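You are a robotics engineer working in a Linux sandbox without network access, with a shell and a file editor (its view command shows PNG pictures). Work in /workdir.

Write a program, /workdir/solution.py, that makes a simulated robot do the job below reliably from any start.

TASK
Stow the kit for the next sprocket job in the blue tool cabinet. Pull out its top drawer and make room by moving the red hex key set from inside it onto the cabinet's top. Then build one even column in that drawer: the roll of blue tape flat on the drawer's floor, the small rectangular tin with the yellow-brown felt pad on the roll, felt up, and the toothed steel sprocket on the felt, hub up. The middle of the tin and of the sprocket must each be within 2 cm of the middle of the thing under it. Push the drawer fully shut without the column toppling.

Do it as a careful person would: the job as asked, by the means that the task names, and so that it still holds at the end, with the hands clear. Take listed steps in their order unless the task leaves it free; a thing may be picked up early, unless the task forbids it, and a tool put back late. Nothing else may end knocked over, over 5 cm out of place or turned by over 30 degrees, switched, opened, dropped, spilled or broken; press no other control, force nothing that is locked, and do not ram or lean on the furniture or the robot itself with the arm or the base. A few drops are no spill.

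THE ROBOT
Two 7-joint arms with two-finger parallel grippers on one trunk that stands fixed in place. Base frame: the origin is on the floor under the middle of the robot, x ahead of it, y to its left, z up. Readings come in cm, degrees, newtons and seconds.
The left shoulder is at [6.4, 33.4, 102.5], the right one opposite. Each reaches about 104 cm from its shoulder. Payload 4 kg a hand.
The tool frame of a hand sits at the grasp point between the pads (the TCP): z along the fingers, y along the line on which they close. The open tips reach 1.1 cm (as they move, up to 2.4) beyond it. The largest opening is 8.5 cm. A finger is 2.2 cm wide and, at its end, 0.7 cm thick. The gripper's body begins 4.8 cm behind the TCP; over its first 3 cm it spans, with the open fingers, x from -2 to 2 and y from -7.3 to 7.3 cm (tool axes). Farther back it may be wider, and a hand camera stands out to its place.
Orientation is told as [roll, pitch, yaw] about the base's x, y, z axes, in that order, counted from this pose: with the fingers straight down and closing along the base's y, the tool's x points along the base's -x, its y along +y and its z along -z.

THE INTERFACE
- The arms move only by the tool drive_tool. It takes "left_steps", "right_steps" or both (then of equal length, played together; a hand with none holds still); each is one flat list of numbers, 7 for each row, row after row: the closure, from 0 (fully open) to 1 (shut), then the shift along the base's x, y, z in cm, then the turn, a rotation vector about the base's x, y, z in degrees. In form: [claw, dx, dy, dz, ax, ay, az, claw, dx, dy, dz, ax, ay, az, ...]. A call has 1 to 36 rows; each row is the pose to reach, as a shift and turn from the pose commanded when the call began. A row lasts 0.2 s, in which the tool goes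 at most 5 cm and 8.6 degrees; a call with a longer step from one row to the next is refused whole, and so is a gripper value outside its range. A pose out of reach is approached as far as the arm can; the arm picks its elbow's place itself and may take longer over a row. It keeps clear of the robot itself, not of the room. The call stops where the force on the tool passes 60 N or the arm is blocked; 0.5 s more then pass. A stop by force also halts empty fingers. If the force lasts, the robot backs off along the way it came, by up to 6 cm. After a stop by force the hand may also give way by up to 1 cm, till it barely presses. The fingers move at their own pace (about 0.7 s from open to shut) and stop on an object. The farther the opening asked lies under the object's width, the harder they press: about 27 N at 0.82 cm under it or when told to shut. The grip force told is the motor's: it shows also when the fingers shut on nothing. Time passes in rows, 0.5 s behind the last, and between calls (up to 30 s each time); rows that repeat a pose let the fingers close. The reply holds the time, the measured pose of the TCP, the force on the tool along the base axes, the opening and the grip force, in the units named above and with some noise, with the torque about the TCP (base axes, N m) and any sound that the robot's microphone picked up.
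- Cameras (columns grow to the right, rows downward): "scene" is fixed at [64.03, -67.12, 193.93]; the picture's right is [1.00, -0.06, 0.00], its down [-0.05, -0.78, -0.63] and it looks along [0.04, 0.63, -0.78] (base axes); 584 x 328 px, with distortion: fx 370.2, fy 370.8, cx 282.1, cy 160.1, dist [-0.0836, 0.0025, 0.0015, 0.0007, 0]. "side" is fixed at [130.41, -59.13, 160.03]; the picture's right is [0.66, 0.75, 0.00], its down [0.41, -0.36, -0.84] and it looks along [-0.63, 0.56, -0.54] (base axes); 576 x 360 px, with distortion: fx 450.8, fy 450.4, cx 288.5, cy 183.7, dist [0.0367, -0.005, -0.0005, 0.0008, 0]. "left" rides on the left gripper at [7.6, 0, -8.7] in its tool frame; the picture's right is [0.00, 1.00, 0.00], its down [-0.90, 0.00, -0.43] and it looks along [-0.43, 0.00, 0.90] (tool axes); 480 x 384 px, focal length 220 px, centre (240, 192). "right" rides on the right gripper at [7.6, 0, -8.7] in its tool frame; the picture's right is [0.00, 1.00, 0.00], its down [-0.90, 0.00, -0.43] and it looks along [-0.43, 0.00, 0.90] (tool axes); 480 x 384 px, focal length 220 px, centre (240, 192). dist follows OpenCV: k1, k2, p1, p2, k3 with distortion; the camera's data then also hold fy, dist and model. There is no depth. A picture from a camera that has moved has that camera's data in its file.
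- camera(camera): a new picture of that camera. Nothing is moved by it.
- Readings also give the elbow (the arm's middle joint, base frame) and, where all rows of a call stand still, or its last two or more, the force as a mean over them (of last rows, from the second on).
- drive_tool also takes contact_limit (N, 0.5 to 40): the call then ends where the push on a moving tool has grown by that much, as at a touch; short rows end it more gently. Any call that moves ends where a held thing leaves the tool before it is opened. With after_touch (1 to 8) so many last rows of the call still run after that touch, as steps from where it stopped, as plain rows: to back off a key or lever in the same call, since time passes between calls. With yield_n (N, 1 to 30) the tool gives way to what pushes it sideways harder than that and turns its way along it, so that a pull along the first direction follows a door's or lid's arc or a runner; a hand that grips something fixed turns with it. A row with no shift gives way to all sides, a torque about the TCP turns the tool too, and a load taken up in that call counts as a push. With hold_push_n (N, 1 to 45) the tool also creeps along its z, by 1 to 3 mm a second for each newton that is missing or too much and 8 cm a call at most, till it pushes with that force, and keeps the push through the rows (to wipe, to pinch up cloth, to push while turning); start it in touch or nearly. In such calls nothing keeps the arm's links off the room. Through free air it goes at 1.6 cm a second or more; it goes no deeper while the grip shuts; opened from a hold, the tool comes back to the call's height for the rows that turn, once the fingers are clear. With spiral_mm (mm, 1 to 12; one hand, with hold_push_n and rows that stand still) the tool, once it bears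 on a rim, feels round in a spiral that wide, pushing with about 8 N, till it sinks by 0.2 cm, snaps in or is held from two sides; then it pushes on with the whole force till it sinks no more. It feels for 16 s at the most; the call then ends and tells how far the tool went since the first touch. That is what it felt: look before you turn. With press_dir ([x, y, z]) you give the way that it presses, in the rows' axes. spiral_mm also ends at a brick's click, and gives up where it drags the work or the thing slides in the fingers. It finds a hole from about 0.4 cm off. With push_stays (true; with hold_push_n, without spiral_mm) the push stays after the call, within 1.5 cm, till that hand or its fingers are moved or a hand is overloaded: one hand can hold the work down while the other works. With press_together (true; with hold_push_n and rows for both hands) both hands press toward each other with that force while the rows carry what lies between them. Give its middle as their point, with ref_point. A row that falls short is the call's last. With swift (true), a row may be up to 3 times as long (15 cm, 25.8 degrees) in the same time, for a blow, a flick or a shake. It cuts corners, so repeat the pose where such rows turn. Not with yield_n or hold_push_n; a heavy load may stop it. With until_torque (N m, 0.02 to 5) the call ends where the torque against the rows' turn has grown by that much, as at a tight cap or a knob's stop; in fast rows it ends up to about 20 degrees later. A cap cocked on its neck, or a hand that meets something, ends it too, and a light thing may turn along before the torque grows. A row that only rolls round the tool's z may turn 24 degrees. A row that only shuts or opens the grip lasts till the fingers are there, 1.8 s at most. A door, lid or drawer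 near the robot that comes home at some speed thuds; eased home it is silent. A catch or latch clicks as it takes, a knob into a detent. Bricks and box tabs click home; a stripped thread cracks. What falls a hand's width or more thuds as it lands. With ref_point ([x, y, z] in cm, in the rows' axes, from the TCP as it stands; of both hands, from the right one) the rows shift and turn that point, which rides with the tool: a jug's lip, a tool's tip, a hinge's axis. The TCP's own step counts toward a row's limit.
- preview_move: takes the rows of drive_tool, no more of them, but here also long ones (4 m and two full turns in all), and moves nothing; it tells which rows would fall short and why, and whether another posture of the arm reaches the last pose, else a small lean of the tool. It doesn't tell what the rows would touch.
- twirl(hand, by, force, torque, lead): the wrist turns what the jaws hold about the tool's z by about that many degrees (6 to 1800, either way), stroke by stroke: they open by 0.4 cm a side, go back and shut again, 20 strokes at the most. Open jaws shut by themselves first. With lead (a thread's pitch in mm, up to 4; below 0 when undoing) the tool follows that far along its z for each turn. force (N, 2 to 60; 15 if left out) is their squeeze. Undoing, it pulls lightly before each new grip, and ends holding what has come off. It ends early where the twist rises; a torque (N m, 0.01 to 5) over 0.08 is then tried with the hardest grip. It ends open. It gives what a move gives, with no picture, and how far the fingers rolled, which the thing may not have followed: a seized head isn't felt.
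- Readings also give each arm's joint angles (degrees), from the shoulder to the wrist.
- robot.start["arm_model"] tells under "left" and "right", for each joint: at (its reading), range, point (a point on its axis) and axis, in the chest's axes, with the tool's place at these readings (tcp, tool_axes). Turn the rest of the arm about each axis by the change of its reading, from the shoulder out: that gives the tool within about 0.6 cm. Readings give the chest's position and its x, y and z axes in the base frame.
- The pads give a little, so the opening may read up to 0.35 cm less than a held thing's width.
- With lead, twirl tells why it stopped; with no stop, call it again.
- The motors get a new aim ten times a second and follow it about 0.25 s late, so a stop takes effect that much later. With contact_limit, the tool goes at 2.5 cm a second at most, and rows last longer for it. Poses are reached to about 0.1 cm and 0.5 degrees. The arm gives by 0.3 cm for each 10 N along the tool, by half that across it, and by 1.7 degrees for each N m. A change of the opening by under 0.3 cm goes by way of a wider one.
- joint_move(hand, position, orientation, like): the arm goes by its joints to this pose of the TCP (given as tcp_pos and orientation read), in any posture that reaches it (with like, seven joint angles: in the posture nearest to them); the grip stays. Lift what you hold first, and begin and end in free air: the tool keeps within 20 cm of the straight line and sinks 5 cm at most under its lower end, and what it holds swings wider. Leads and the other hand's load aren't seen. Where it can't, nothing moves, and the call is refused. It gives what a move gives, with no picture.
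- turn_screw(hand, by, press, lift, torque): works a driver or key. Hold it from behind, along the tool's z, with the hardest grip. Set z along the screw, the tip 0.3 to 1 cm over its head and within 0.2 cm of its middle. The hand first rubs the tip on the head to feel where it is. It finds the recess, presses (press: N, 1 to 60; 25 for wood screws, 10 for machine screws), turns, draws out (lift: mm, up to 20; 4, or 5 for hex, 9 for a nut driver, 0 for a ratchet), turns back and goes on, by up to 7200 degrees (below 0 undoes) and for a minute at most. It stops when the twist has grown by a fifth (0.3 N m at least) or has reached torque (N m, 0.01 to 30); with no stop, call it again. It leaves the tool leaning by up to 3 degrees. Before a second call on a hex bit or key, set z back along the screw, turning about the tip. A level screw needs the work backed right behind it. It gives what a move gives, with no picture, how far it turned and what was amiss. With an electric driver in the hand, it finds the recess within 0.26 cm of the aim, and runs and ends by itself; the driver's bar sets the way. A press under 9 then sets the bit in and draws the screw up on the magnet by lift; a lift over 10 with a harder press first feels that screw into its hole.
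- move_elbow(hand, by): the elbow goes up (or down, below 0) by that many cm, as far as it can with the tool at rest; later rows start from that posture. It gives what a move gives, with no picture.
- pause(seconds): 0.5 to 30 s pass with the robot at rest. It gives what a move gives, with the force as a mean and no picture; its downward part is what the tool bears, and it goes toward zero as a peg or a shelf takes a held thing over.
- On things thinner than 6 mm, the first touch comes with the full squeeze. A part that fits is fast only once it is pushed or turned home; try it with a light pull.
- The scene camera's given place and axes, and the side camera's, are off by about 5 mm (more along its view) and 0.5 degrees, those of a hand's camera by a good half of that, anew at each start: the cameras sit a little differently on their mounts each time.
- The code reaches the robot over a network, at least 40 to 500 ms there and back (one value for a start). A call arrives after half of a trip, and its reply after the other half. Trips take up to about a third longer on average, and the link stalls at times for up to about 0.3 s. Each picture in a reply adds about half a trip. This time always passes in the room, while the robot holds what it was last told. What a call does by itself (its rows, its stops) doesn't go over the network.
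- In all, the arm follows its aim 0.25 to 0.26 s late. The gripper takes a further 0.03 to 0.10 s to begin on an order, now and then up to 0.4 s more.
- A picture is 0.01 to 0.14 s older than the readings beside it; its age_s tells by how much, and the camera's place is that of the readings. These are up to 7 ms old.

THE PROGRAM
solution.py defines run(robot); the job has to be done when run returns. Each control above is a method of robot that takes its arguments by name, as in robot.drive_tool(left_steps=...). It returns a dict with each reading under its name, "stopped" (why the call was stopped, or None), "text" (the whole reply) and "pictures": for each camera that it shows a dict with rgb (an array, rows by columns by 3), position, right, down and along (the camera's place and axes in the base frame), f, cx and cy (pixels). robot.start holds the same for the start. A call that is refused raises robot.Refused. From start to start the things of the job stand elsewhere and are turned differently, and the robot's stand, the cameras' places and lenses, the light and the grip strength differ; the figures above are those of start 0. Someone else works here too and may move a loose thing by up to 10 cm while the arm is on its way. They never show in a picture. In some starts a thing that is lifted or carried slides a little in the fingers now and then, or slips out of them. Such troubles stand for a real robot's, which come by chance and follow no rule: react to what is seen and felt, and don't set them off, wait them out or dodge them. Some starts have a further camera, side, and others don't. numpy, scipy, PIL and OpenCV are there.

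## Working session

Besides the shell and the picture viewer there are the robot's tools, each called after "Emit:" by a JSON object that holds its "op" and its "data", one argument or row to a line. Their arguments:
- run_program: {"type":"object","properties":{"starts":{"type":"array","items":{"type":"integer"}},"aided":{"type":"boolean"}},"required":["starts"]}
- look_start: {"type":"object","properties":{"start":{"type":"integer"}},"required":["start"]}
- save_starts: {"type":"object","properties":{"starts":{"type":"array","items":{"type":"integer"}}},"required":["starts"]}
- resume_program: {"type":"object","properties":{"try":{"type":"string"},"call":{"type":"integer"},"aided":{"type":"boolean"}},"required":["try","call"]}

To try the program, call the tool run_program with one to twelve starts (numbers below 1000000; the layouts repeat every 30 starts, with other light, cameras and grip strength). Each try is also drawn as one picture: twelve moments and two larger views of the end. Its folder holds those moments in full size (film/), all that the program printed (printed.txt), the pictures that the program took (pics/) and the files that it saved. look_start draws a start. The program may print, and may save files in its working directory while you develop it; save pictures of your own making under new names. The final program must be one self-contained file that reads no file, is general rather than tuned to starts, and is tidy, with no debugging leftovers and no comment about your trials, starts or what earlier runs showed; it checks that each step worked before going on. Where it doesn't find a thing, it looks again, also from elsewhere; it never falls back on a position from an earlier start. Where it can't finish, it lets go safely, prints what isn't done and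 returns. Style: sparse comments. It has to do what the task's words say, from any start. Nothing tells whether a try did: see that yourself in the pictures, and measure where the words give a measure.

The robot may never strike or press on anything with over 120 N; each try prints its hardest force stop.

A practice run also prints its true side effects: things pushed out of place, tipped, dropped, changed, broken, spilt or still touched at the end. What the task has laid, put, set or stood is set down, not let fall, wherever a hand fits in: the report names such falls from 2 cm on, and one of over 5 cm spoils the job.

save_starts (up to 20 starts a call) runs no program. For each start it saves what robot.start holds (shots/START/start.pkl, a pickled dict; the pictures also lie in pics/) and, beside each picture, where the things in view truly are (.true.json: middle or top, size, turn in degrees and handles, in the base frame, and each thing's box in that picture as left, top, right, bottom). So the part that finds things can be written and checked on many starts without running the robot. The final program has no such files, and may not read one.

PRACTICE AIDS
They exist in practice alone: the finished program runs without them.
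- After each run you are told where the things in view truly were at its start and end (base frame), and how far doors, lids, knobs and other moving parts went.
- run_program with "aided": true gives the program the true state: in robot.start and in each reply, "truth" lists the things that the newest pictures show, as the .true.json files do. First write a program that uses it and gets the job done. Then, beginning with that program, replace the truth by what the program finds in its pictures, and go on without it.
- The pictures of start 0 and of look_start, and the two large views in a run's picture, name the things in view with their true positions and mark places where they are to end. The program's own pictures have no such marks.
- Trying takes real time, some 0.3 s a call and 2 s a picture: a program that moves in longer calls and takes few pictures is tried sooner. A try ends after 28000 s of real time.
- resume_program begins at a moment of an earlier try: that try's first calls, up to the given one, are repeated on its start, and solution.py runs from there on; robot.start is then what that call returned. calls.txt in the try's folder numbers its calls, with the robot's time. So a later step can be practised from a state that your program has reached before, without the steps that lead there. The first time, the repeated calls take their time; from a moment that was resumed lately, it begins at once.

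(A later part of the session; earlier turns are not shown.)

View /workdir/pics/m_scene0.png

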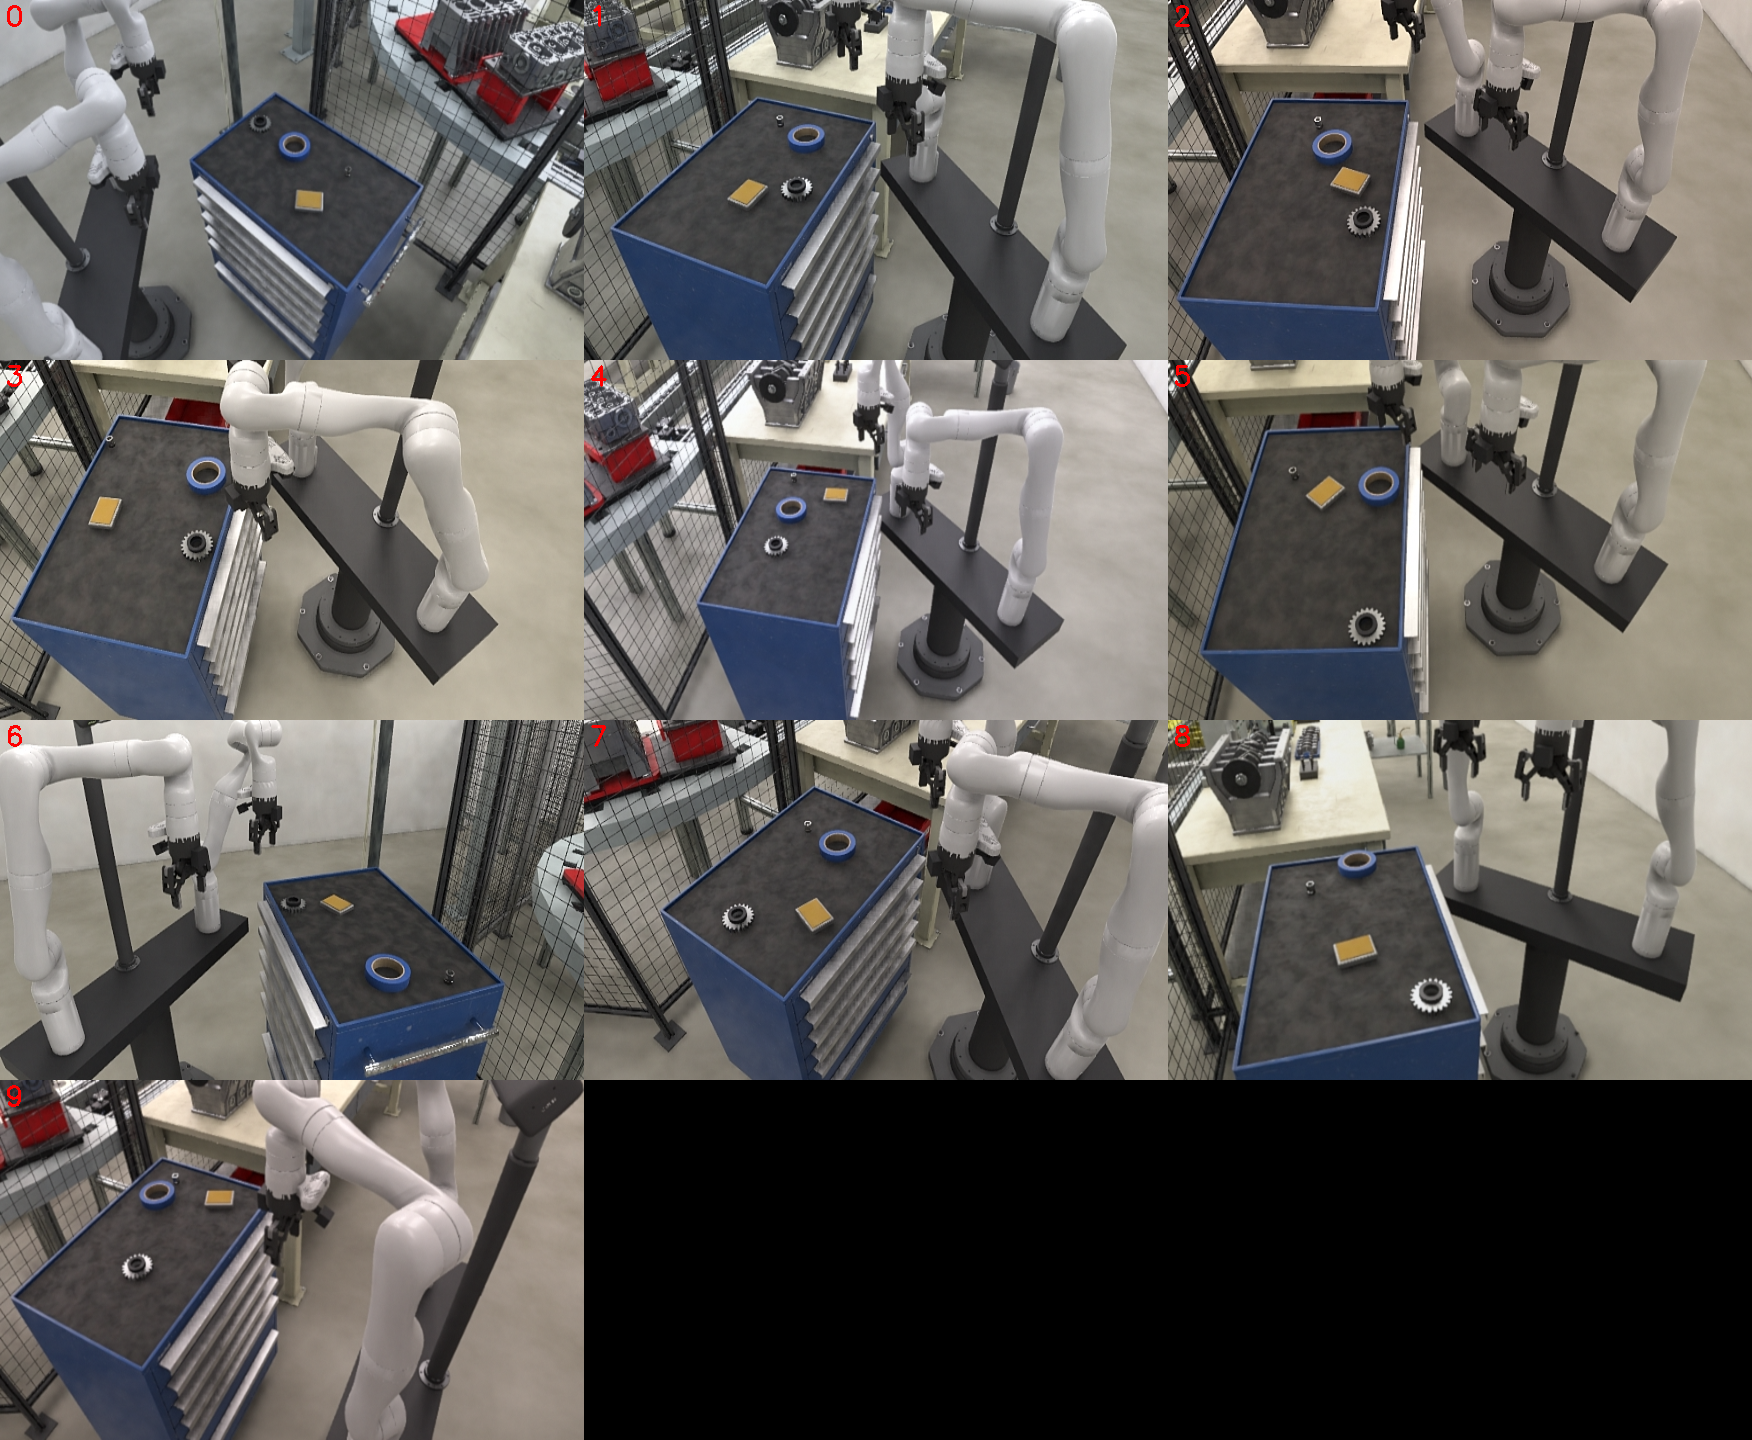

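View /workdir/pics/m_scene1.png

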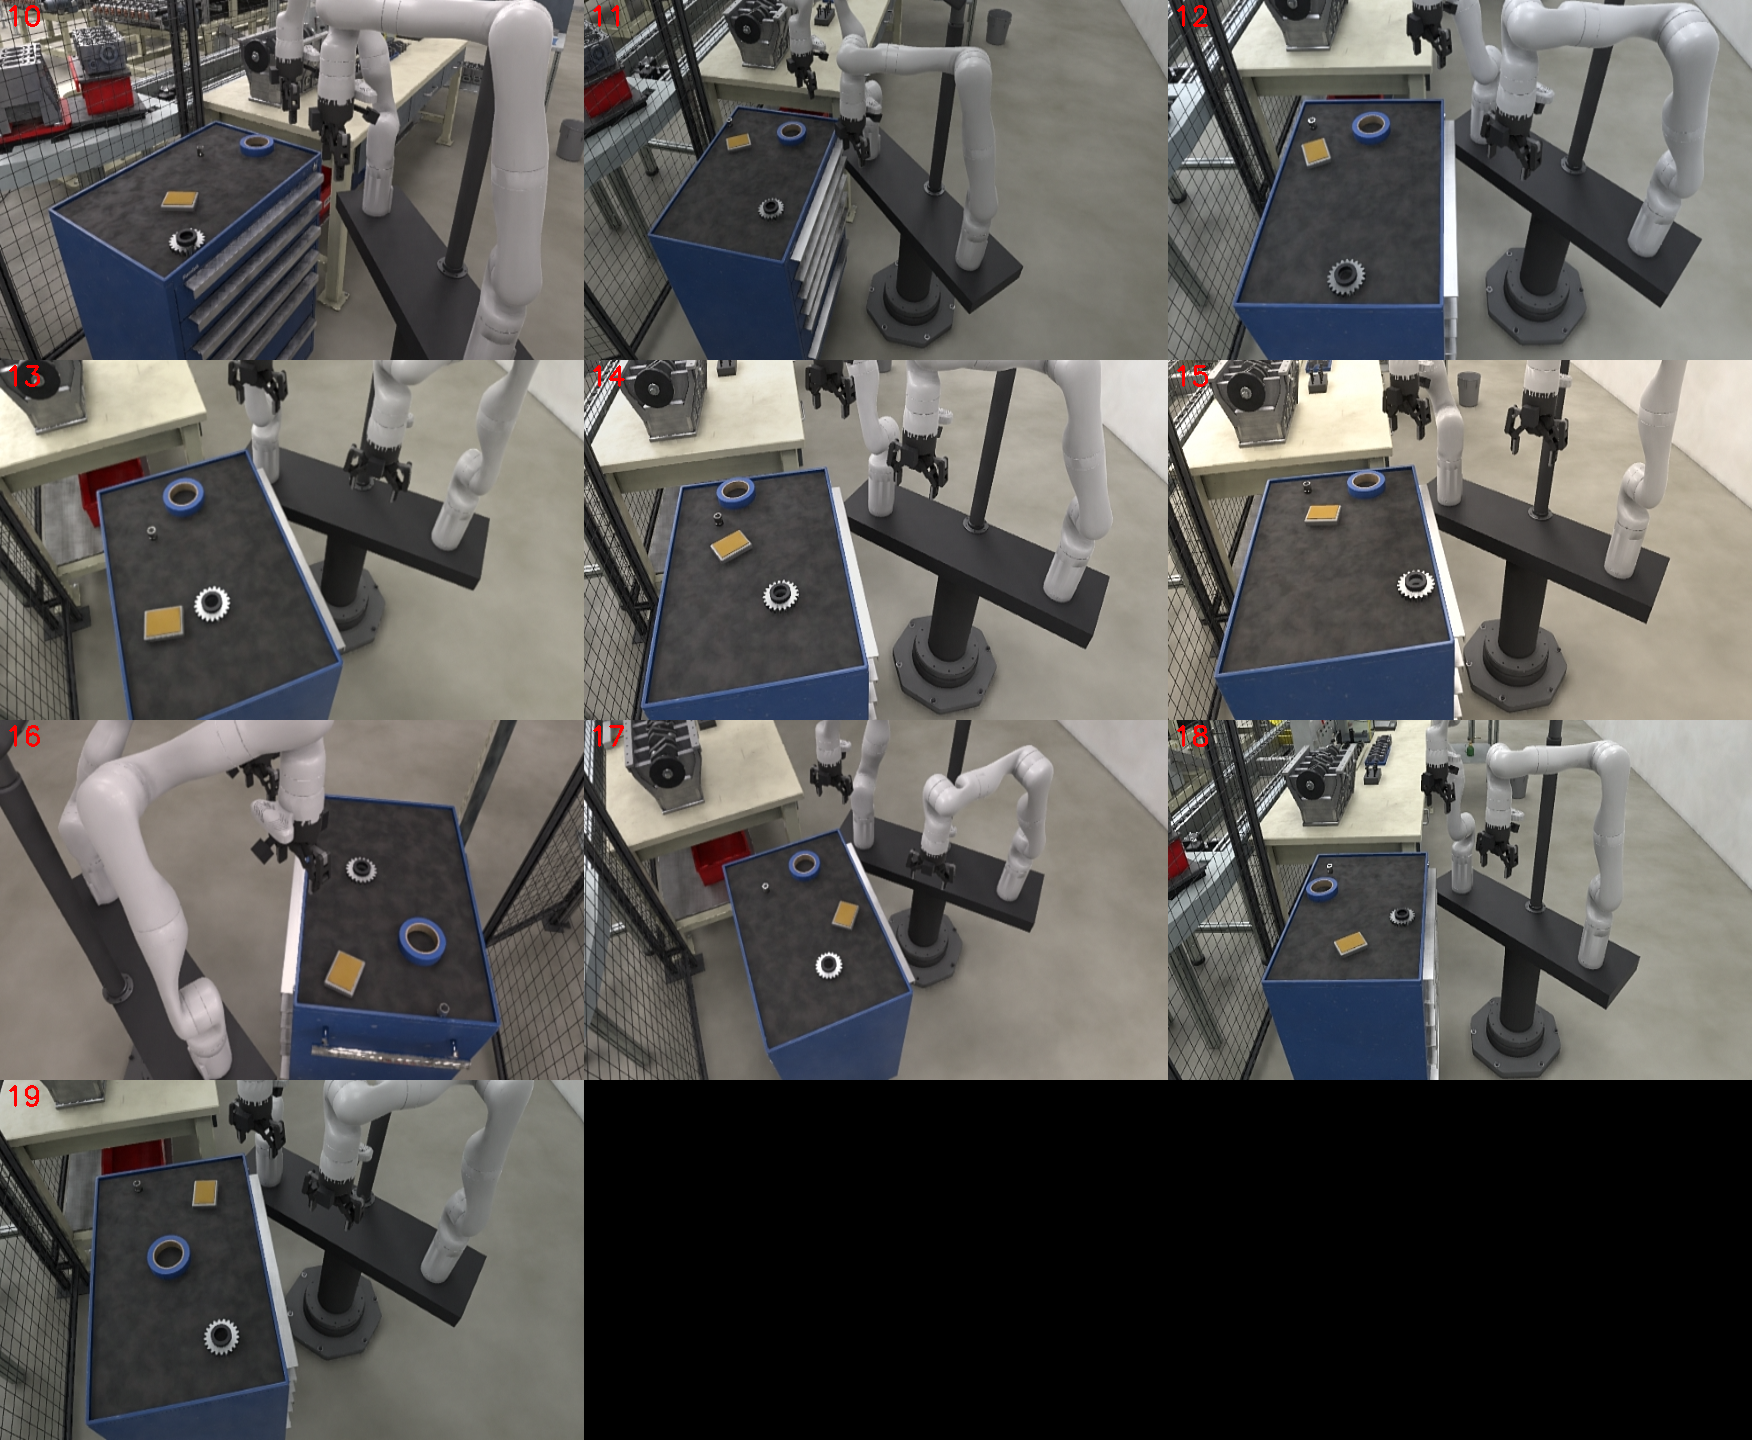

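View /workdir/pics/m_scene2.png

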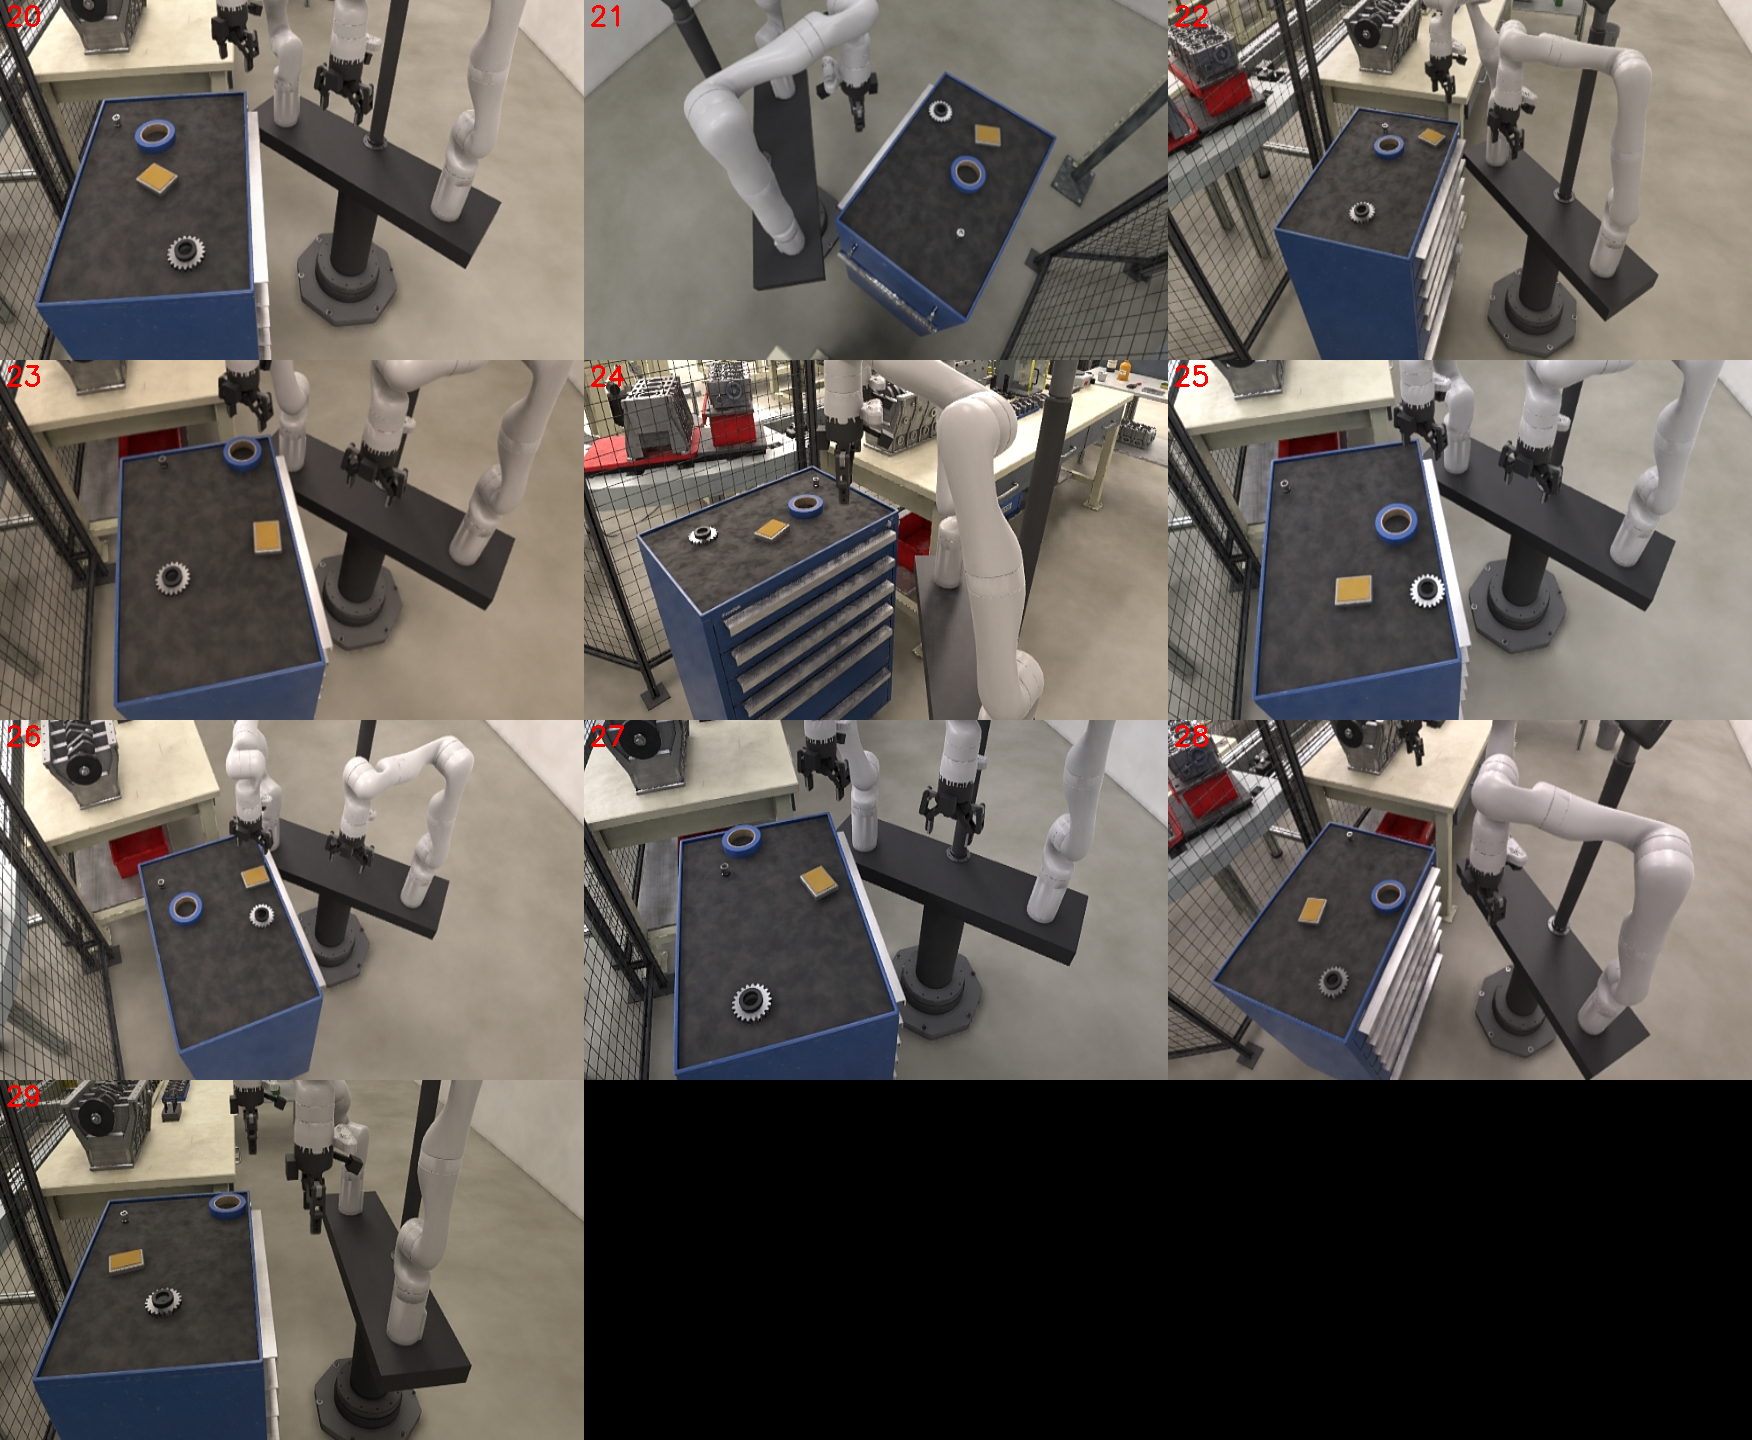

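```bash
cd /workdir; python3 - <<'E'
import pickle, numpy as np, cv2
def g(s,c): return pickle.load(open(f'/workdir/shots/{s}/start.pkl','rb'))['pictures'][c]['rgb'][:,:,::-1]
ims=[]
for s,c,x,y in [(10,'scene',150,200),(24,'scene',100,190),(1,'scene',170,220),(29,'scene',200,220),(6,'scene',280,228),(3,'scene',160,228)]:
    ims.append(cv2.resize(g(s,c)[y:y+100,x:x+120],None,fx=4,fy=4,interpolation=cv2.INTER_CUBIC))
cv2.imwrite('pics/z.png',np.vstack([np.hstack(ims[:3]),np.hstack(ims[3:])]))
cv2.imwrite('pics/z2.png',np.vstack([np.hstack([g(s,c) for s,c in r]) for r in [[(1,'left'),(1,'right'),(9,'left')],[(29,'left'),(29,'right'),(5,'right')]]]))
E
```

```text
(no output)
```

View /workdir/pics/z.png

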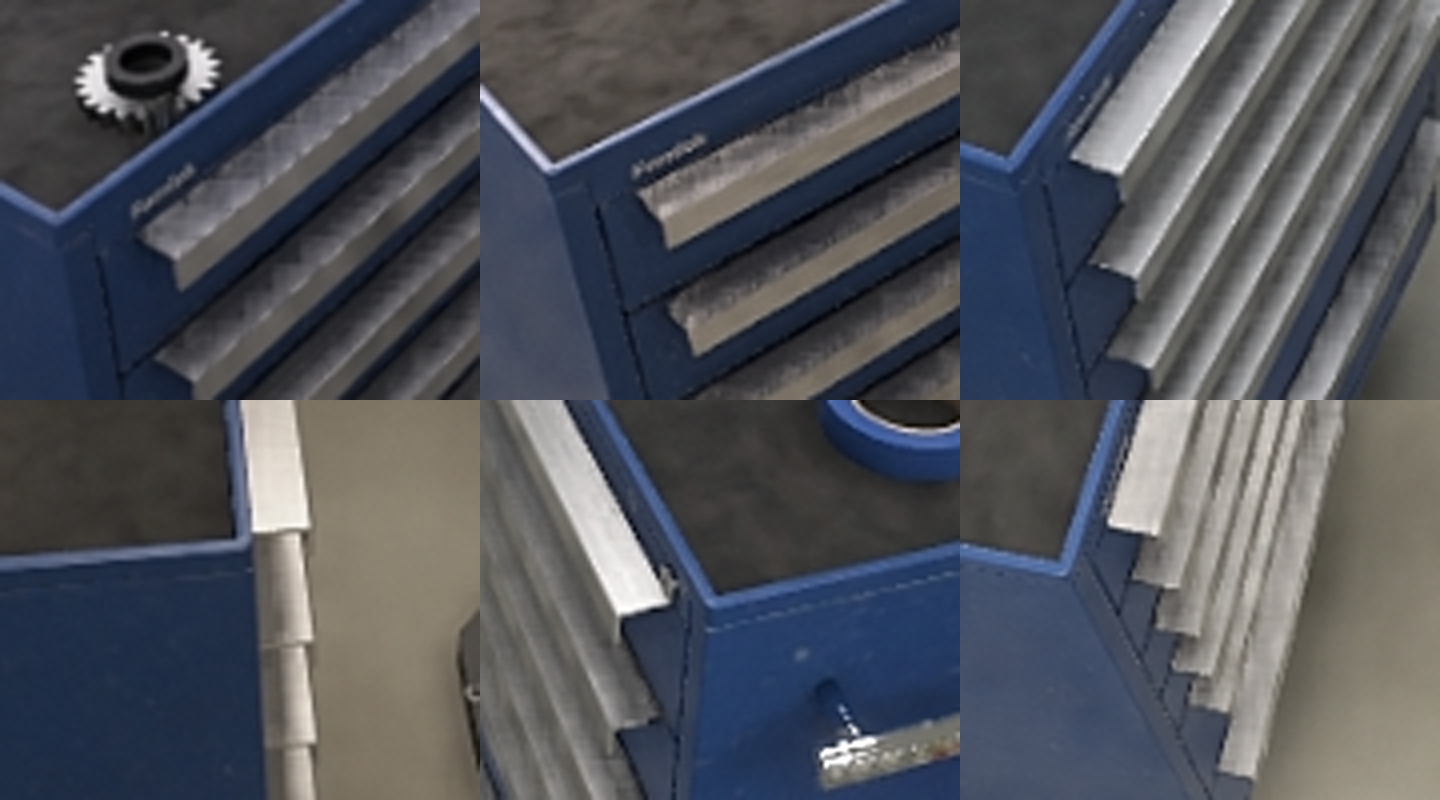

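View /workdir/pics/z2.png

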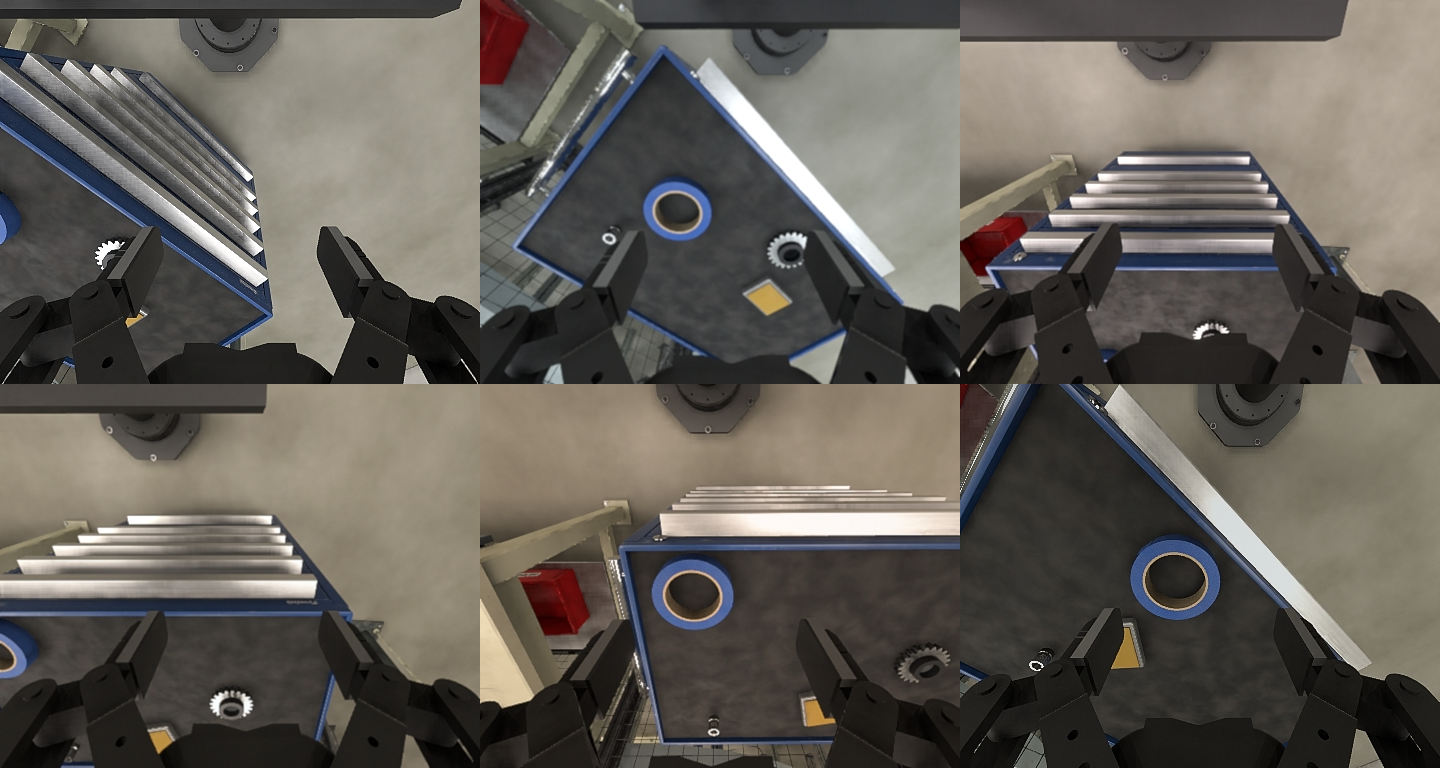

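```bash
mkdir -p /workdir/dev && cd /workdir && cat > dev/kin.py <<'E'
import numpy as np
from scipy.spatial.transform import Rotation as Rot

UP = np.array([0., 0., 1.])
DOWN_POSE = np.diag([-1., 1., -1.])

def unit(v):
    v = np.asarray(v, float)
    return v / np.linalg.norm(v)

def rot(axis, deg):
    return Rot.from_rotvec(unit(axis) * np.radians(deg)).as_matrix()

def from_rpy(rpy):
    return Rot.from_euler('xyz', rpy, degrees=True).as_matrix() @ DOWN_POSE

def to_rpy(R):
    return Rot.from_matrix(R @ DOWN_POSE).as_euler('xyz', degrees=True)

def frame(z, y):
    z = unit(z)
    y = unit(y - np.dot(y, z) * z)
    return np.column_stack([np.cross(y, z), y, z])

def turn_between(Ra, Rb):
    return Rot.from_matrix(Rb @ Ra.T).as_rotvec(degrees=True)

class Arm:
    def __init__(self, start, hand):
        m = start['arm_model'][hand]
        C, c = np.array(start['chest axes']).T, np.array(start['chest position'])
        self.at = np.array(m['at'])
        self.lo, self.hi = np.array(m['range']).T
        self.pts = np.array(m['point']) @ C.T + c
        self.axes = np.array([unit(C @ a) for a in m['axis']])
        self.tcp = C @ m['tcp'] + c
        self.R = Rot.from_matrix(C @ np.array(m['tool_axes']).T).as_matrix()
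        self.K = np.array([np.cross(np.eye(3), a) for a in self.axes])
        self.K2 = self.K @ self.K

    def fk(self, q):
        d = np.radians(q - self.at)
        Rs = np.eye(3) + np.sin(d)[:, None, None] * self.K + (1 - np.cos(d))[:, None, None] * self.K2
        R, t = np.eye(3), np.zeros(3)
        pts, axes = np.empty((7, 3)), np.empty((7, 3))
        for i in range(7):
            pts[i], axes[i] = R @ self.pts[i] + t, R @ self.axes[i]
            R = R @ Rs[i]
            t = pts[i] - R @ self.pts[i]
        return R @ self.tcp + t, R @ self.R, pts, axes

    def ik(self, p, R, q, margin=3., iters=60):
        q = np.array(q, float)
        lo, hi = self.lo + margin, self.hi - margin
        for _ in range(iters):
            pc, Rc, pts, axes = self.fk(q)
            e = np.r_[p - pc, 30 * Rot.from_matrix(R @ Rc.T).as_rotvec()]
            if np.linalg.norm(e) < .03:
                return q
            J = np.vstack([np.cross(axes, pc - pts).T, 30 * axes.T])
            free = np.ones(7)
            for _ in range(3):
                Jf = J * free
                dq = np.degrees(Jf.T @ np.linalg.solve(Jf @ Jf.T + 4 * np.eye(6), e))
                hit = ((q <= lo) & (dq < 0)) | ((q >= hi) & (dq > 0))
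                if not hit.any():
                    break
                free[hit] = 0
            q = np.clip(q + dq * min(1, 25 / (np.abs(dq).max() + 1e-9)), lo, hi)
        return None
E
cat > dev/t1.py <<'E'
import pickle, json, glob, sys
sys.path.insert(0,'/workdir/dev')
from kin import *
np.set_printoptions(precision=1,suppress=True,linewidth=150)
def truth(s):
    T={}
    for f in glob.glob(f'/workdir/shots/{s}/pics/*.true.json'):
        for t in json.load(open(f))['things']: T[t['name']]=t
    return T
if __name__=='__main__':
  seen=set()
  for s in range(30):
    d=pickle.load(open(f'/workdir/shots/{s}/start.pkl','rb'))
    T=truth(s); dr=T['top tool cabinet drawer']
    h=np.array(dr['handles'][0]); u=unit(dr['axis']); v=np.cross(UP,u)
    key=tuple(np.round(h/2))
    if key in seen: continue
    seen.add(key)
    print('start',s,h,u)
    # free travel
    for name,c,r in [('pole',(0,0),2.5),('L',(6,33),5),('R',(6,-33),5)]:
        w=np.r_[c,0]-h
        print('   ',name,'ahead',round(w@u-r,1),'side',round(w@v,1),end='')
    print()
    for hand in ['left','right']:
        A=Arm(d,hand)
        for sg in (1,-1):
            out=[]
            for off in (-22,-15,-8,0,8,15,22):
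                R=frame(-u,sg*UP)
                q=None
                rng=np.random.default_rng(0)
                best=-1
                for k in range(4):
                    p=h+off*v
                    q0=A.at.copy(); q0[6]=rng.uniform(-120,120); q0[4]=rng.uniform(-90,90); q0[5]=rng.uniform(-90,90)
                    q=A.ik(p+5*u,R,q0)
                    if q is None: continue
                    for dd in range(0,38,3):
                        q=A.ik(p+dd*u,R,q)
                        if q is None: break
                        best=max(best,dd)
                out.append(best)
            print('   ',hand,sg,out)
E
time python3 dev/t1.py
```

```text
start 0 [59.3 -4.4 91.2] [-0.7 -0.7  0. ]
    pole ahead 36.3 side -45.0    L ahead 6.2 side -64.1    R ahead 52.9 side -17.5
    left 1 [30, 27, 24, 12, -1, -1, -1]
    left -1 [30, 27, 24, 12, -1, -1, -1]
    right 1 [-1, -1, 6, 12, 36, 36, 36]
    right -1 [-1, -1, 6, 12, 36, 36, 36]
start 1 [45.1 -9.7 91.2] [-0.7  0.7  0. ]
    pole ahead 36.2 side 25.0    L ahead 52.8 side -2.5    R ahead 6.2 side 44.1
    left 1 [15, 6, -1, -1, 6, 12, 36]
    left -1 [12, 6, -1, -1, 6, 9, 36]
    right 1 [9, 18, 27, 30, 33, 33, 33]
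    right -1 [9, 18, 27, 30, 33, 33, 33]
start 2 [52.2 -9.7 91.2] [-0.7  0.7  0. ]
    pole ahead 41.3 side 30.1    L ahead 57.9 side 2.5    R ahead 11.2 side 49.1
    left 1 [36, 15, 9, 9, 9, 12, 18]
    left -1 [36, 15, 9, 9, 9, 12, 18]
    right 1 [-1, 18, 27, 33, 36, 36, 36]
    right -1 [-1, 18, 27, 33, 36, 36, 36]
start 4 [41.6 -6.2 91.2] [-0.7  0.7  0. ]
    pole ahead 31.3 side 25.0    L ahead 47.9 side -2.5    R ahead 1.2 side 44.1
    left 1 [9, -1, -1, -1, -1, 6, 36]
    left -1 [9, -1, -1, -1, -1, 6, 36]
    right 1 [3, 15, 21, 24, 27, 30, 30]
    right -1 [3, 15, 21, 24, 27, 27, 27]
start 6 [52.2  9.8 91.2] [-0.7 -0.7  0. ]
    pole ahead 41.3 side -30.0    L ahead 11.3 side -49.1    R ahead 57.9 side -2.4
    left 1 [36, 36, 36, 33, 27, -1, -1]
    left -1 [36, 36, 36, 33, 27, 18, -1]
    right 1 [18, 12, 9, 9, 9, 15, 36]
    right -1 [18, 12, 9, 9, 9, 15, 36]
start 7 [48.7 -6.2 91.2] [-0.7  0.7  0. ]
    pole ahead 36.3 side 30.1    L ahead 52.9 side 2.5    R ahead 6.2 side 49.1
    left 1 [36, 12, 6, -1, -1, 6, 15]
    left -1 [36, 12, 6, -1, 3, 6, 12]
    right 1 [-1, 12, 21, 27, 30, 33, 33]
    right -1 [-1, 12, 21, 27, 30, 33, 33]
start 8 [ 48.7 -13.3  91.2] [-0.7  0.7  0. ]
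    pole ahead 41.3 side 25.0    L ahead 57.9 side -2.5    R ahead 11.3 side 44.1
    left 1 [18, 12, 9, 9, 9, 15, 36]
    left -1 [18, 12, 9, 9, 9, 15, 36]
    right 1 [15, 24, 30, 36, 36, 36, 36]
    right -1 [15, 24, 30, 36, 36, 36, 36]
start 9 [53.8 10.  91.2] [-1.  0.  0.]
    pole ahead 51.3 side 10.0    L ahead 42.8 side -23.0    R ahead 42.8 side 43.0
    left 1 [-1, -1, -1, 36, 36, 36, 36]
    left -1 [-1, -1, -1, 36, 36, 36, 36]
    right 1 [36, 36, 36, 36, 36, 36, 6]
    right -1 [36, 36, 36, 36, 36, 36, 6]
start 14 [ 45.1 -16.8  91.2] [-0.7  0.7  0. ]
    pole ahead 41.3 side 20.0    L ahead 57.9 side -7.6    R ahead 11.2 side 39.1
    left 1 [12, 9, 9, 9, 12, 27, 36]
    left -1 [12, 9, 9, 9, 12, 27, 36]
    right 1 [21, 30, 33, 36, 36, 36, 36]
    right -1 [21, 30, 33, 36, 36, 36, 33]
start 29 [43.8 25.  91.2] [-1.  0.  0.]
    pole ahead 41.3 side 25.0    L ahead 32.8 side -8.0    R ahead 32.8 side 58.0
    left 1 [-1, -1, -1, -1, -1, 36, 36]
    left -1 [-1, -1, -1, -1, -1, 36, 36]
    right 1 [-1, -1, 36, 36, 36, 36, 36]
    right -1 [-1, -1, 36, 36, 36, 36, 36]
real	0m21.852s
user	0m21.476s
sys	0m0.205s
```

```bash
cd /workdir && cat > dev/base.py <<'E'
class H:
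    def __init__(s, robot):
        s.r = robot; s.last = robot.start
        s.arm = {h: Arm(robot.start if 'arm_model' in robot.start else robot.start, h) for h in ('left','right')} if 'arm_model' in robot.start else None
        s.claw = {'left':0.,'right':0.}
    def pose(s, h):
        return np.array(s.last[h+'_tcp_pos']), from_rpy(s.last[h+'_orientation'])
    def show(s, h, tag=''):
        L=s.last
        print(tag, 't',L['time'],'stop',L['stopped'],'p',L[h+'_tcp_pos'],'o',L[h+'_orientation'],'F',L[h+'_contact_force'],'T',L[h+'_ft_torque'],'w',L[h+'_grip_width'],'g',L[h+'_grasp_force'],'q',L[h+'_joint angles'],'pics',list(L.get('pictures',{})))
    def go(s, h, p=None, R=None, claw=None, step=4., hold=0, tag='', **kw):
        p0,R0=s.pose(h)
        p=p0 if p is None else np.array(p,float); R=R0 if R is None else R
        if claw is not None: s.claw[h]=claw
        w=turn_between(R0,R)
        n=int(max(1,np.ceil(np.linalg.norm(p-p0)/step),np.ceil(np.linalg.norm(w)/8)))
        rows=[[s.claw[h],*((p-p0)*k/n),*(w*k/n)] for k in range(1,n+1)]
        rows+=[rows[-1]]*hold
        s.last=s.r.drive_tool(**{h+'_steps':[float(x) for r in rows for x in r]},**kw)
        s.show(h,tag)
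        return s.last
    def jm(s,h,p,R,q=None):
        kw={} if q is None else {'like':[float(x) for x in q]}
        s.last=s.r.joint_move(hand=h,position=[float(x) for x in p],orientation=[float(x) for x in to_rpy(R)],**kw)
        s.show(h,'jm')
    def pic(s,c):
        r=s.r.camera(camera=c)
        return r
E
cat > dev/e1.py <<'E'
def run(robot):
    b=H(robot)
    T={t['name']:t for t in robot.start['truth']}
    dr=T['top tool cabinet drawer']
    h=np.array(dr['handles'][0]); u=unit(dr['axis']); v=np.cross(UP,u)
    hand='right'
    # look along the handle from its end
    b.go(hand, h+12*v+14*u+20*UP, tag='over')
    print(b.last['text'])
    print(b.last.keys())
    R=frame(-u,UP)
    A=b.arm[hand]
    for sg in (1,-1):
        R=frame(-u,sg*UP)
        p0,R0=b.pose(hand)
        r=robot.preview_move(right_steps=[0,*map(float,h+14*v+10*u-p0),*map(float,turn_between(R0,R))])
        print(sg,R[:,0],r['text'])
    R=frame(-u,UP)
    b.go(hand,h+14*v+12*u+10*UP,R,tag='turn')
    b.go(hand,h+14*v+10*u,R,tag='front')
    r=b.pic(hand); print(r['text'], r.keys())
    b.go(hand,h+22*v+8*u,R,tag='front end')
    b.pic(hand)
    b.go(hand,h+14*v+8*u,R,tag='front')
    b.go(hand,h+14*v+3*u,R,claw=1,hold=3,tag='shut')
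    b.go(hand,h+14*v-2*u,R,step=.4,contact_limit=5,tag='touch')
    b.go(hand,h+14*v+4*u,R,claw=.45,hold=2,tag='back')
    b.go(hand,h+14*v-1.*u,R,step=.5,contact_limit=5,tag='in')
    b.go(hand,claw=1,hold=3,tag='grip')
    b.pic(hand)
    p,_=b.pose(hand)
    for d in (1,2,3,5,10,15,20,25,30):
        b.go(hand,p+d*u,R,step=.5,tag=f'pull{d}')
    b.pic('scene'); b.pic('side')
    r=b.pic('left'); print(r['truth'])
    b.go('left',h+14*u+25*UP-8*v,tag='left over')
    r=b.pic('left'); print(r['truth'])
E
cat dev/kin.py dev/base.py dev/e1.py > solution.py
```

```text
(no output)
```

Emit:
{"op": "run_program", "data": {
  "starts": [0],
  "aided": true
}}

```text
start 0: the program ran to its end; ended at 53 s after 29 calls; force stops 0; side effects: cabinet drawer6 is still touched; picture: runs/003_start0/film.png
truly, at the start (base frame, cm): top tool cabinet drawer middle [70.8, 7.2, 87.2], slid to 0.0 (shut 0.0, open 37.5); tool cabinet top top [77.8, 14.2, 96.0], turned -45.0 degrees; masking tape middle [75.4, 25.2, 97.2], turned 123.0 degrees; oiled felt pad middle [78.2, 3.1, 96.9], turned -10.0 degrees; timing sprocket middle [63.3, 37.5, 97.2], turned 63.0 degrees
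truly, at the end (base frame, cm): top tool cabinet drawer middle [49.6, -14.0, 87.2], slid to 30.0 (shut 0.0, open 37.5); hex key set middle [47.7, -2.7, 86.6], turned -177.0 degrees; tool cabinet top top [77.8, 14.2, 96.0], turned -45.0 degrees; masking tape middle [75.4, 25.2, 97.2], turned 123.0 degrees; top tool cabinet drawer inside top [55.9, -7.7, 85.2], turned -45.0 degrees; oiled felt pad middle [78.2, 3.1, 96.9], turned -10.0 degrees; timing sprocket middle [63.3, 37.5, 97.2], turned 63.0 degrees
truly, parts that move: top tool cabinet drawer slides from 0 (shut) to 375 (open) mm: 0 at the start, 0 to 300 on the way, 300 at the end; second tool cabinet drawer slides from 0 (shut) to 375 (open) mm: 0 at the start, 0 to 0 on the way, 0 at the end; third tool cabinet drawer slides from 0 (shut) to 375 (open) mm: 0 at the start, 0 to 0 on the way, 0 at the end; fourth tool cabinet drawer slides from 0 (shut) to 375 (open) mm: 0 at the start, 0 to 0 on the way, 0 at the end
[0.94, -0.35, -0.33] w 2.37 g 27.0 q [-78.8, 105.0, -75.9, 125.5, 52.6, -4.9, 147.7] pics []
pull25 t 43.7 stop None p [52.12, -31.42, 91.63] o [90.0, 0.0, -44.9] F [3.7, 1.5, 11.3] T [0.69, -0.46, 0.08] w 2.37 g 27.0 q [-88.8, 109.6, -79.7, 126.7, 53.2, 7.2, 148.4] pics []
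pull30 t 46.8 stop None p [48.56, -34.97, 91.63] o [90.0, 0.0, -44.8] F [3.3, 1.0, 11.7] T [0.87, -0.59, 0.0] w 2.37 g 26.9 q [-98.3, 113.1, -82.8, 126.6, 47.5, 18.8, 154.1] pics []
[{'name': 'top tool cabinet drawer', 'centre': [49.6, -14.0, 87.2], 'handles': [[38.1, -25.6, 91.2]], 'moves': 'slides', 'axis': [-0.71, -0.71, 0.0], 'now': 29.97, 'shut_open': [0.0, 37.5]}, {'name': 'hex key set', 'centre': [47.7, -2.6, 86.6], 'size': [10.5, 3.6, 2.8], 'yaw': -177.0, 'tilt': 0, 'foot_top_z': [85.2, 88.0]}, {'name': 'tool cabinet top', 'top': [77.8, 14.2, 96.0], 'size': [65.6, 43.6], 'yaw': -45.0}, {'name': 'masking tape', 'centre': [75.4, 25.2, 97.2], 'size': [11.2, 11.2, 2.5], 'yaw': 123.0, 'tilt': 0, 'foot_top_z': [96.0, 98.5]}, {'name': 'top tool cabinet drawer inside', 'top': [56.0, -7.7, 85.2], 'size': [60.0, 40.2], 'yaw': -45.0}, {'name': 'oiled felt pad', 'centre': [78.2, 3.1, 96.9], 'size': [9.0, 7.0, 1.9], 'yaw': -10.0, 'tilt': 0, 'foot_top_z': [96.0, 97.9]}, {'name': 'timing sprocket', 'centre': [63.3, 37.5, 97.2], 'size': [8.0, 7.6, 2.4], 'yaw': 63.0, 'tilt': 0, 'foot_top_z': [96.0, 98.4]}]
left over t 51.9 stop None p [43.76, -8.67, 116.22] o [0.0, 0.0, 0.1] F [-0.7, 0.5, -0.5] T [-0.02, 0.0, 0.0] w 8.51 g 0.1 q [50.0, 40.9, 9.9, 24.9, -7.1, 114.5, 134.5] pics []
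[{'name': 'top tool cabinet drawer', 'centre': [49.6, -14.0, 87.2], 'handles': [[38.1, -25.6, 91.2]], 'moves': 'slides', 'axis': [-0.71, -0.71, 0.0], 'now': 29.99, 'shut_open': [0.0, 37.5]}, {'name': 'hex key set', 'centre': [47.7, -2.7, 86.6], 'size': [10.5, 3.6, 2.8], 'yaw': -177.0, 'tilt': 0, 'foot_top_z': [85.2, 88.0]}, {'name': 'tool cabinet top', 'top': [77.8, 14.2, 96.0], 'size': [65.6, 43.6], 'yaw': -45.0}, {'name': 'masking tape', 'centre': [75.4, 25.2, 97.2], 'size': [11.2, 11.2, 2.5], 'yaw': 123.0, 'tilt': 0, 'foot_top_z': [96.0, 98.5]}, {'name': 'top tool cabinet drawer inside', 'top': [55.9, -7.7, 85.2], 'size': [60.0, 40.2], 'yaw': -45.0}, {'name': 'oiled felt pad', 'centre': [78.2, 3.1, 96.9], 'size': [9.0, 7.0, 1.9], 'yaw': -10.0, 'tilt': 0, 'foot_top_z': [96.0, 97.9]}, {'name': 'timing sprocket', 'centre': [63.3, 37.5, 97.2], 'size': [8.0, 7.6, 2.4], 'yaw': 63.0, 'tilt': 0, 'foot_top_z': [96.0, 98.4]}]
```

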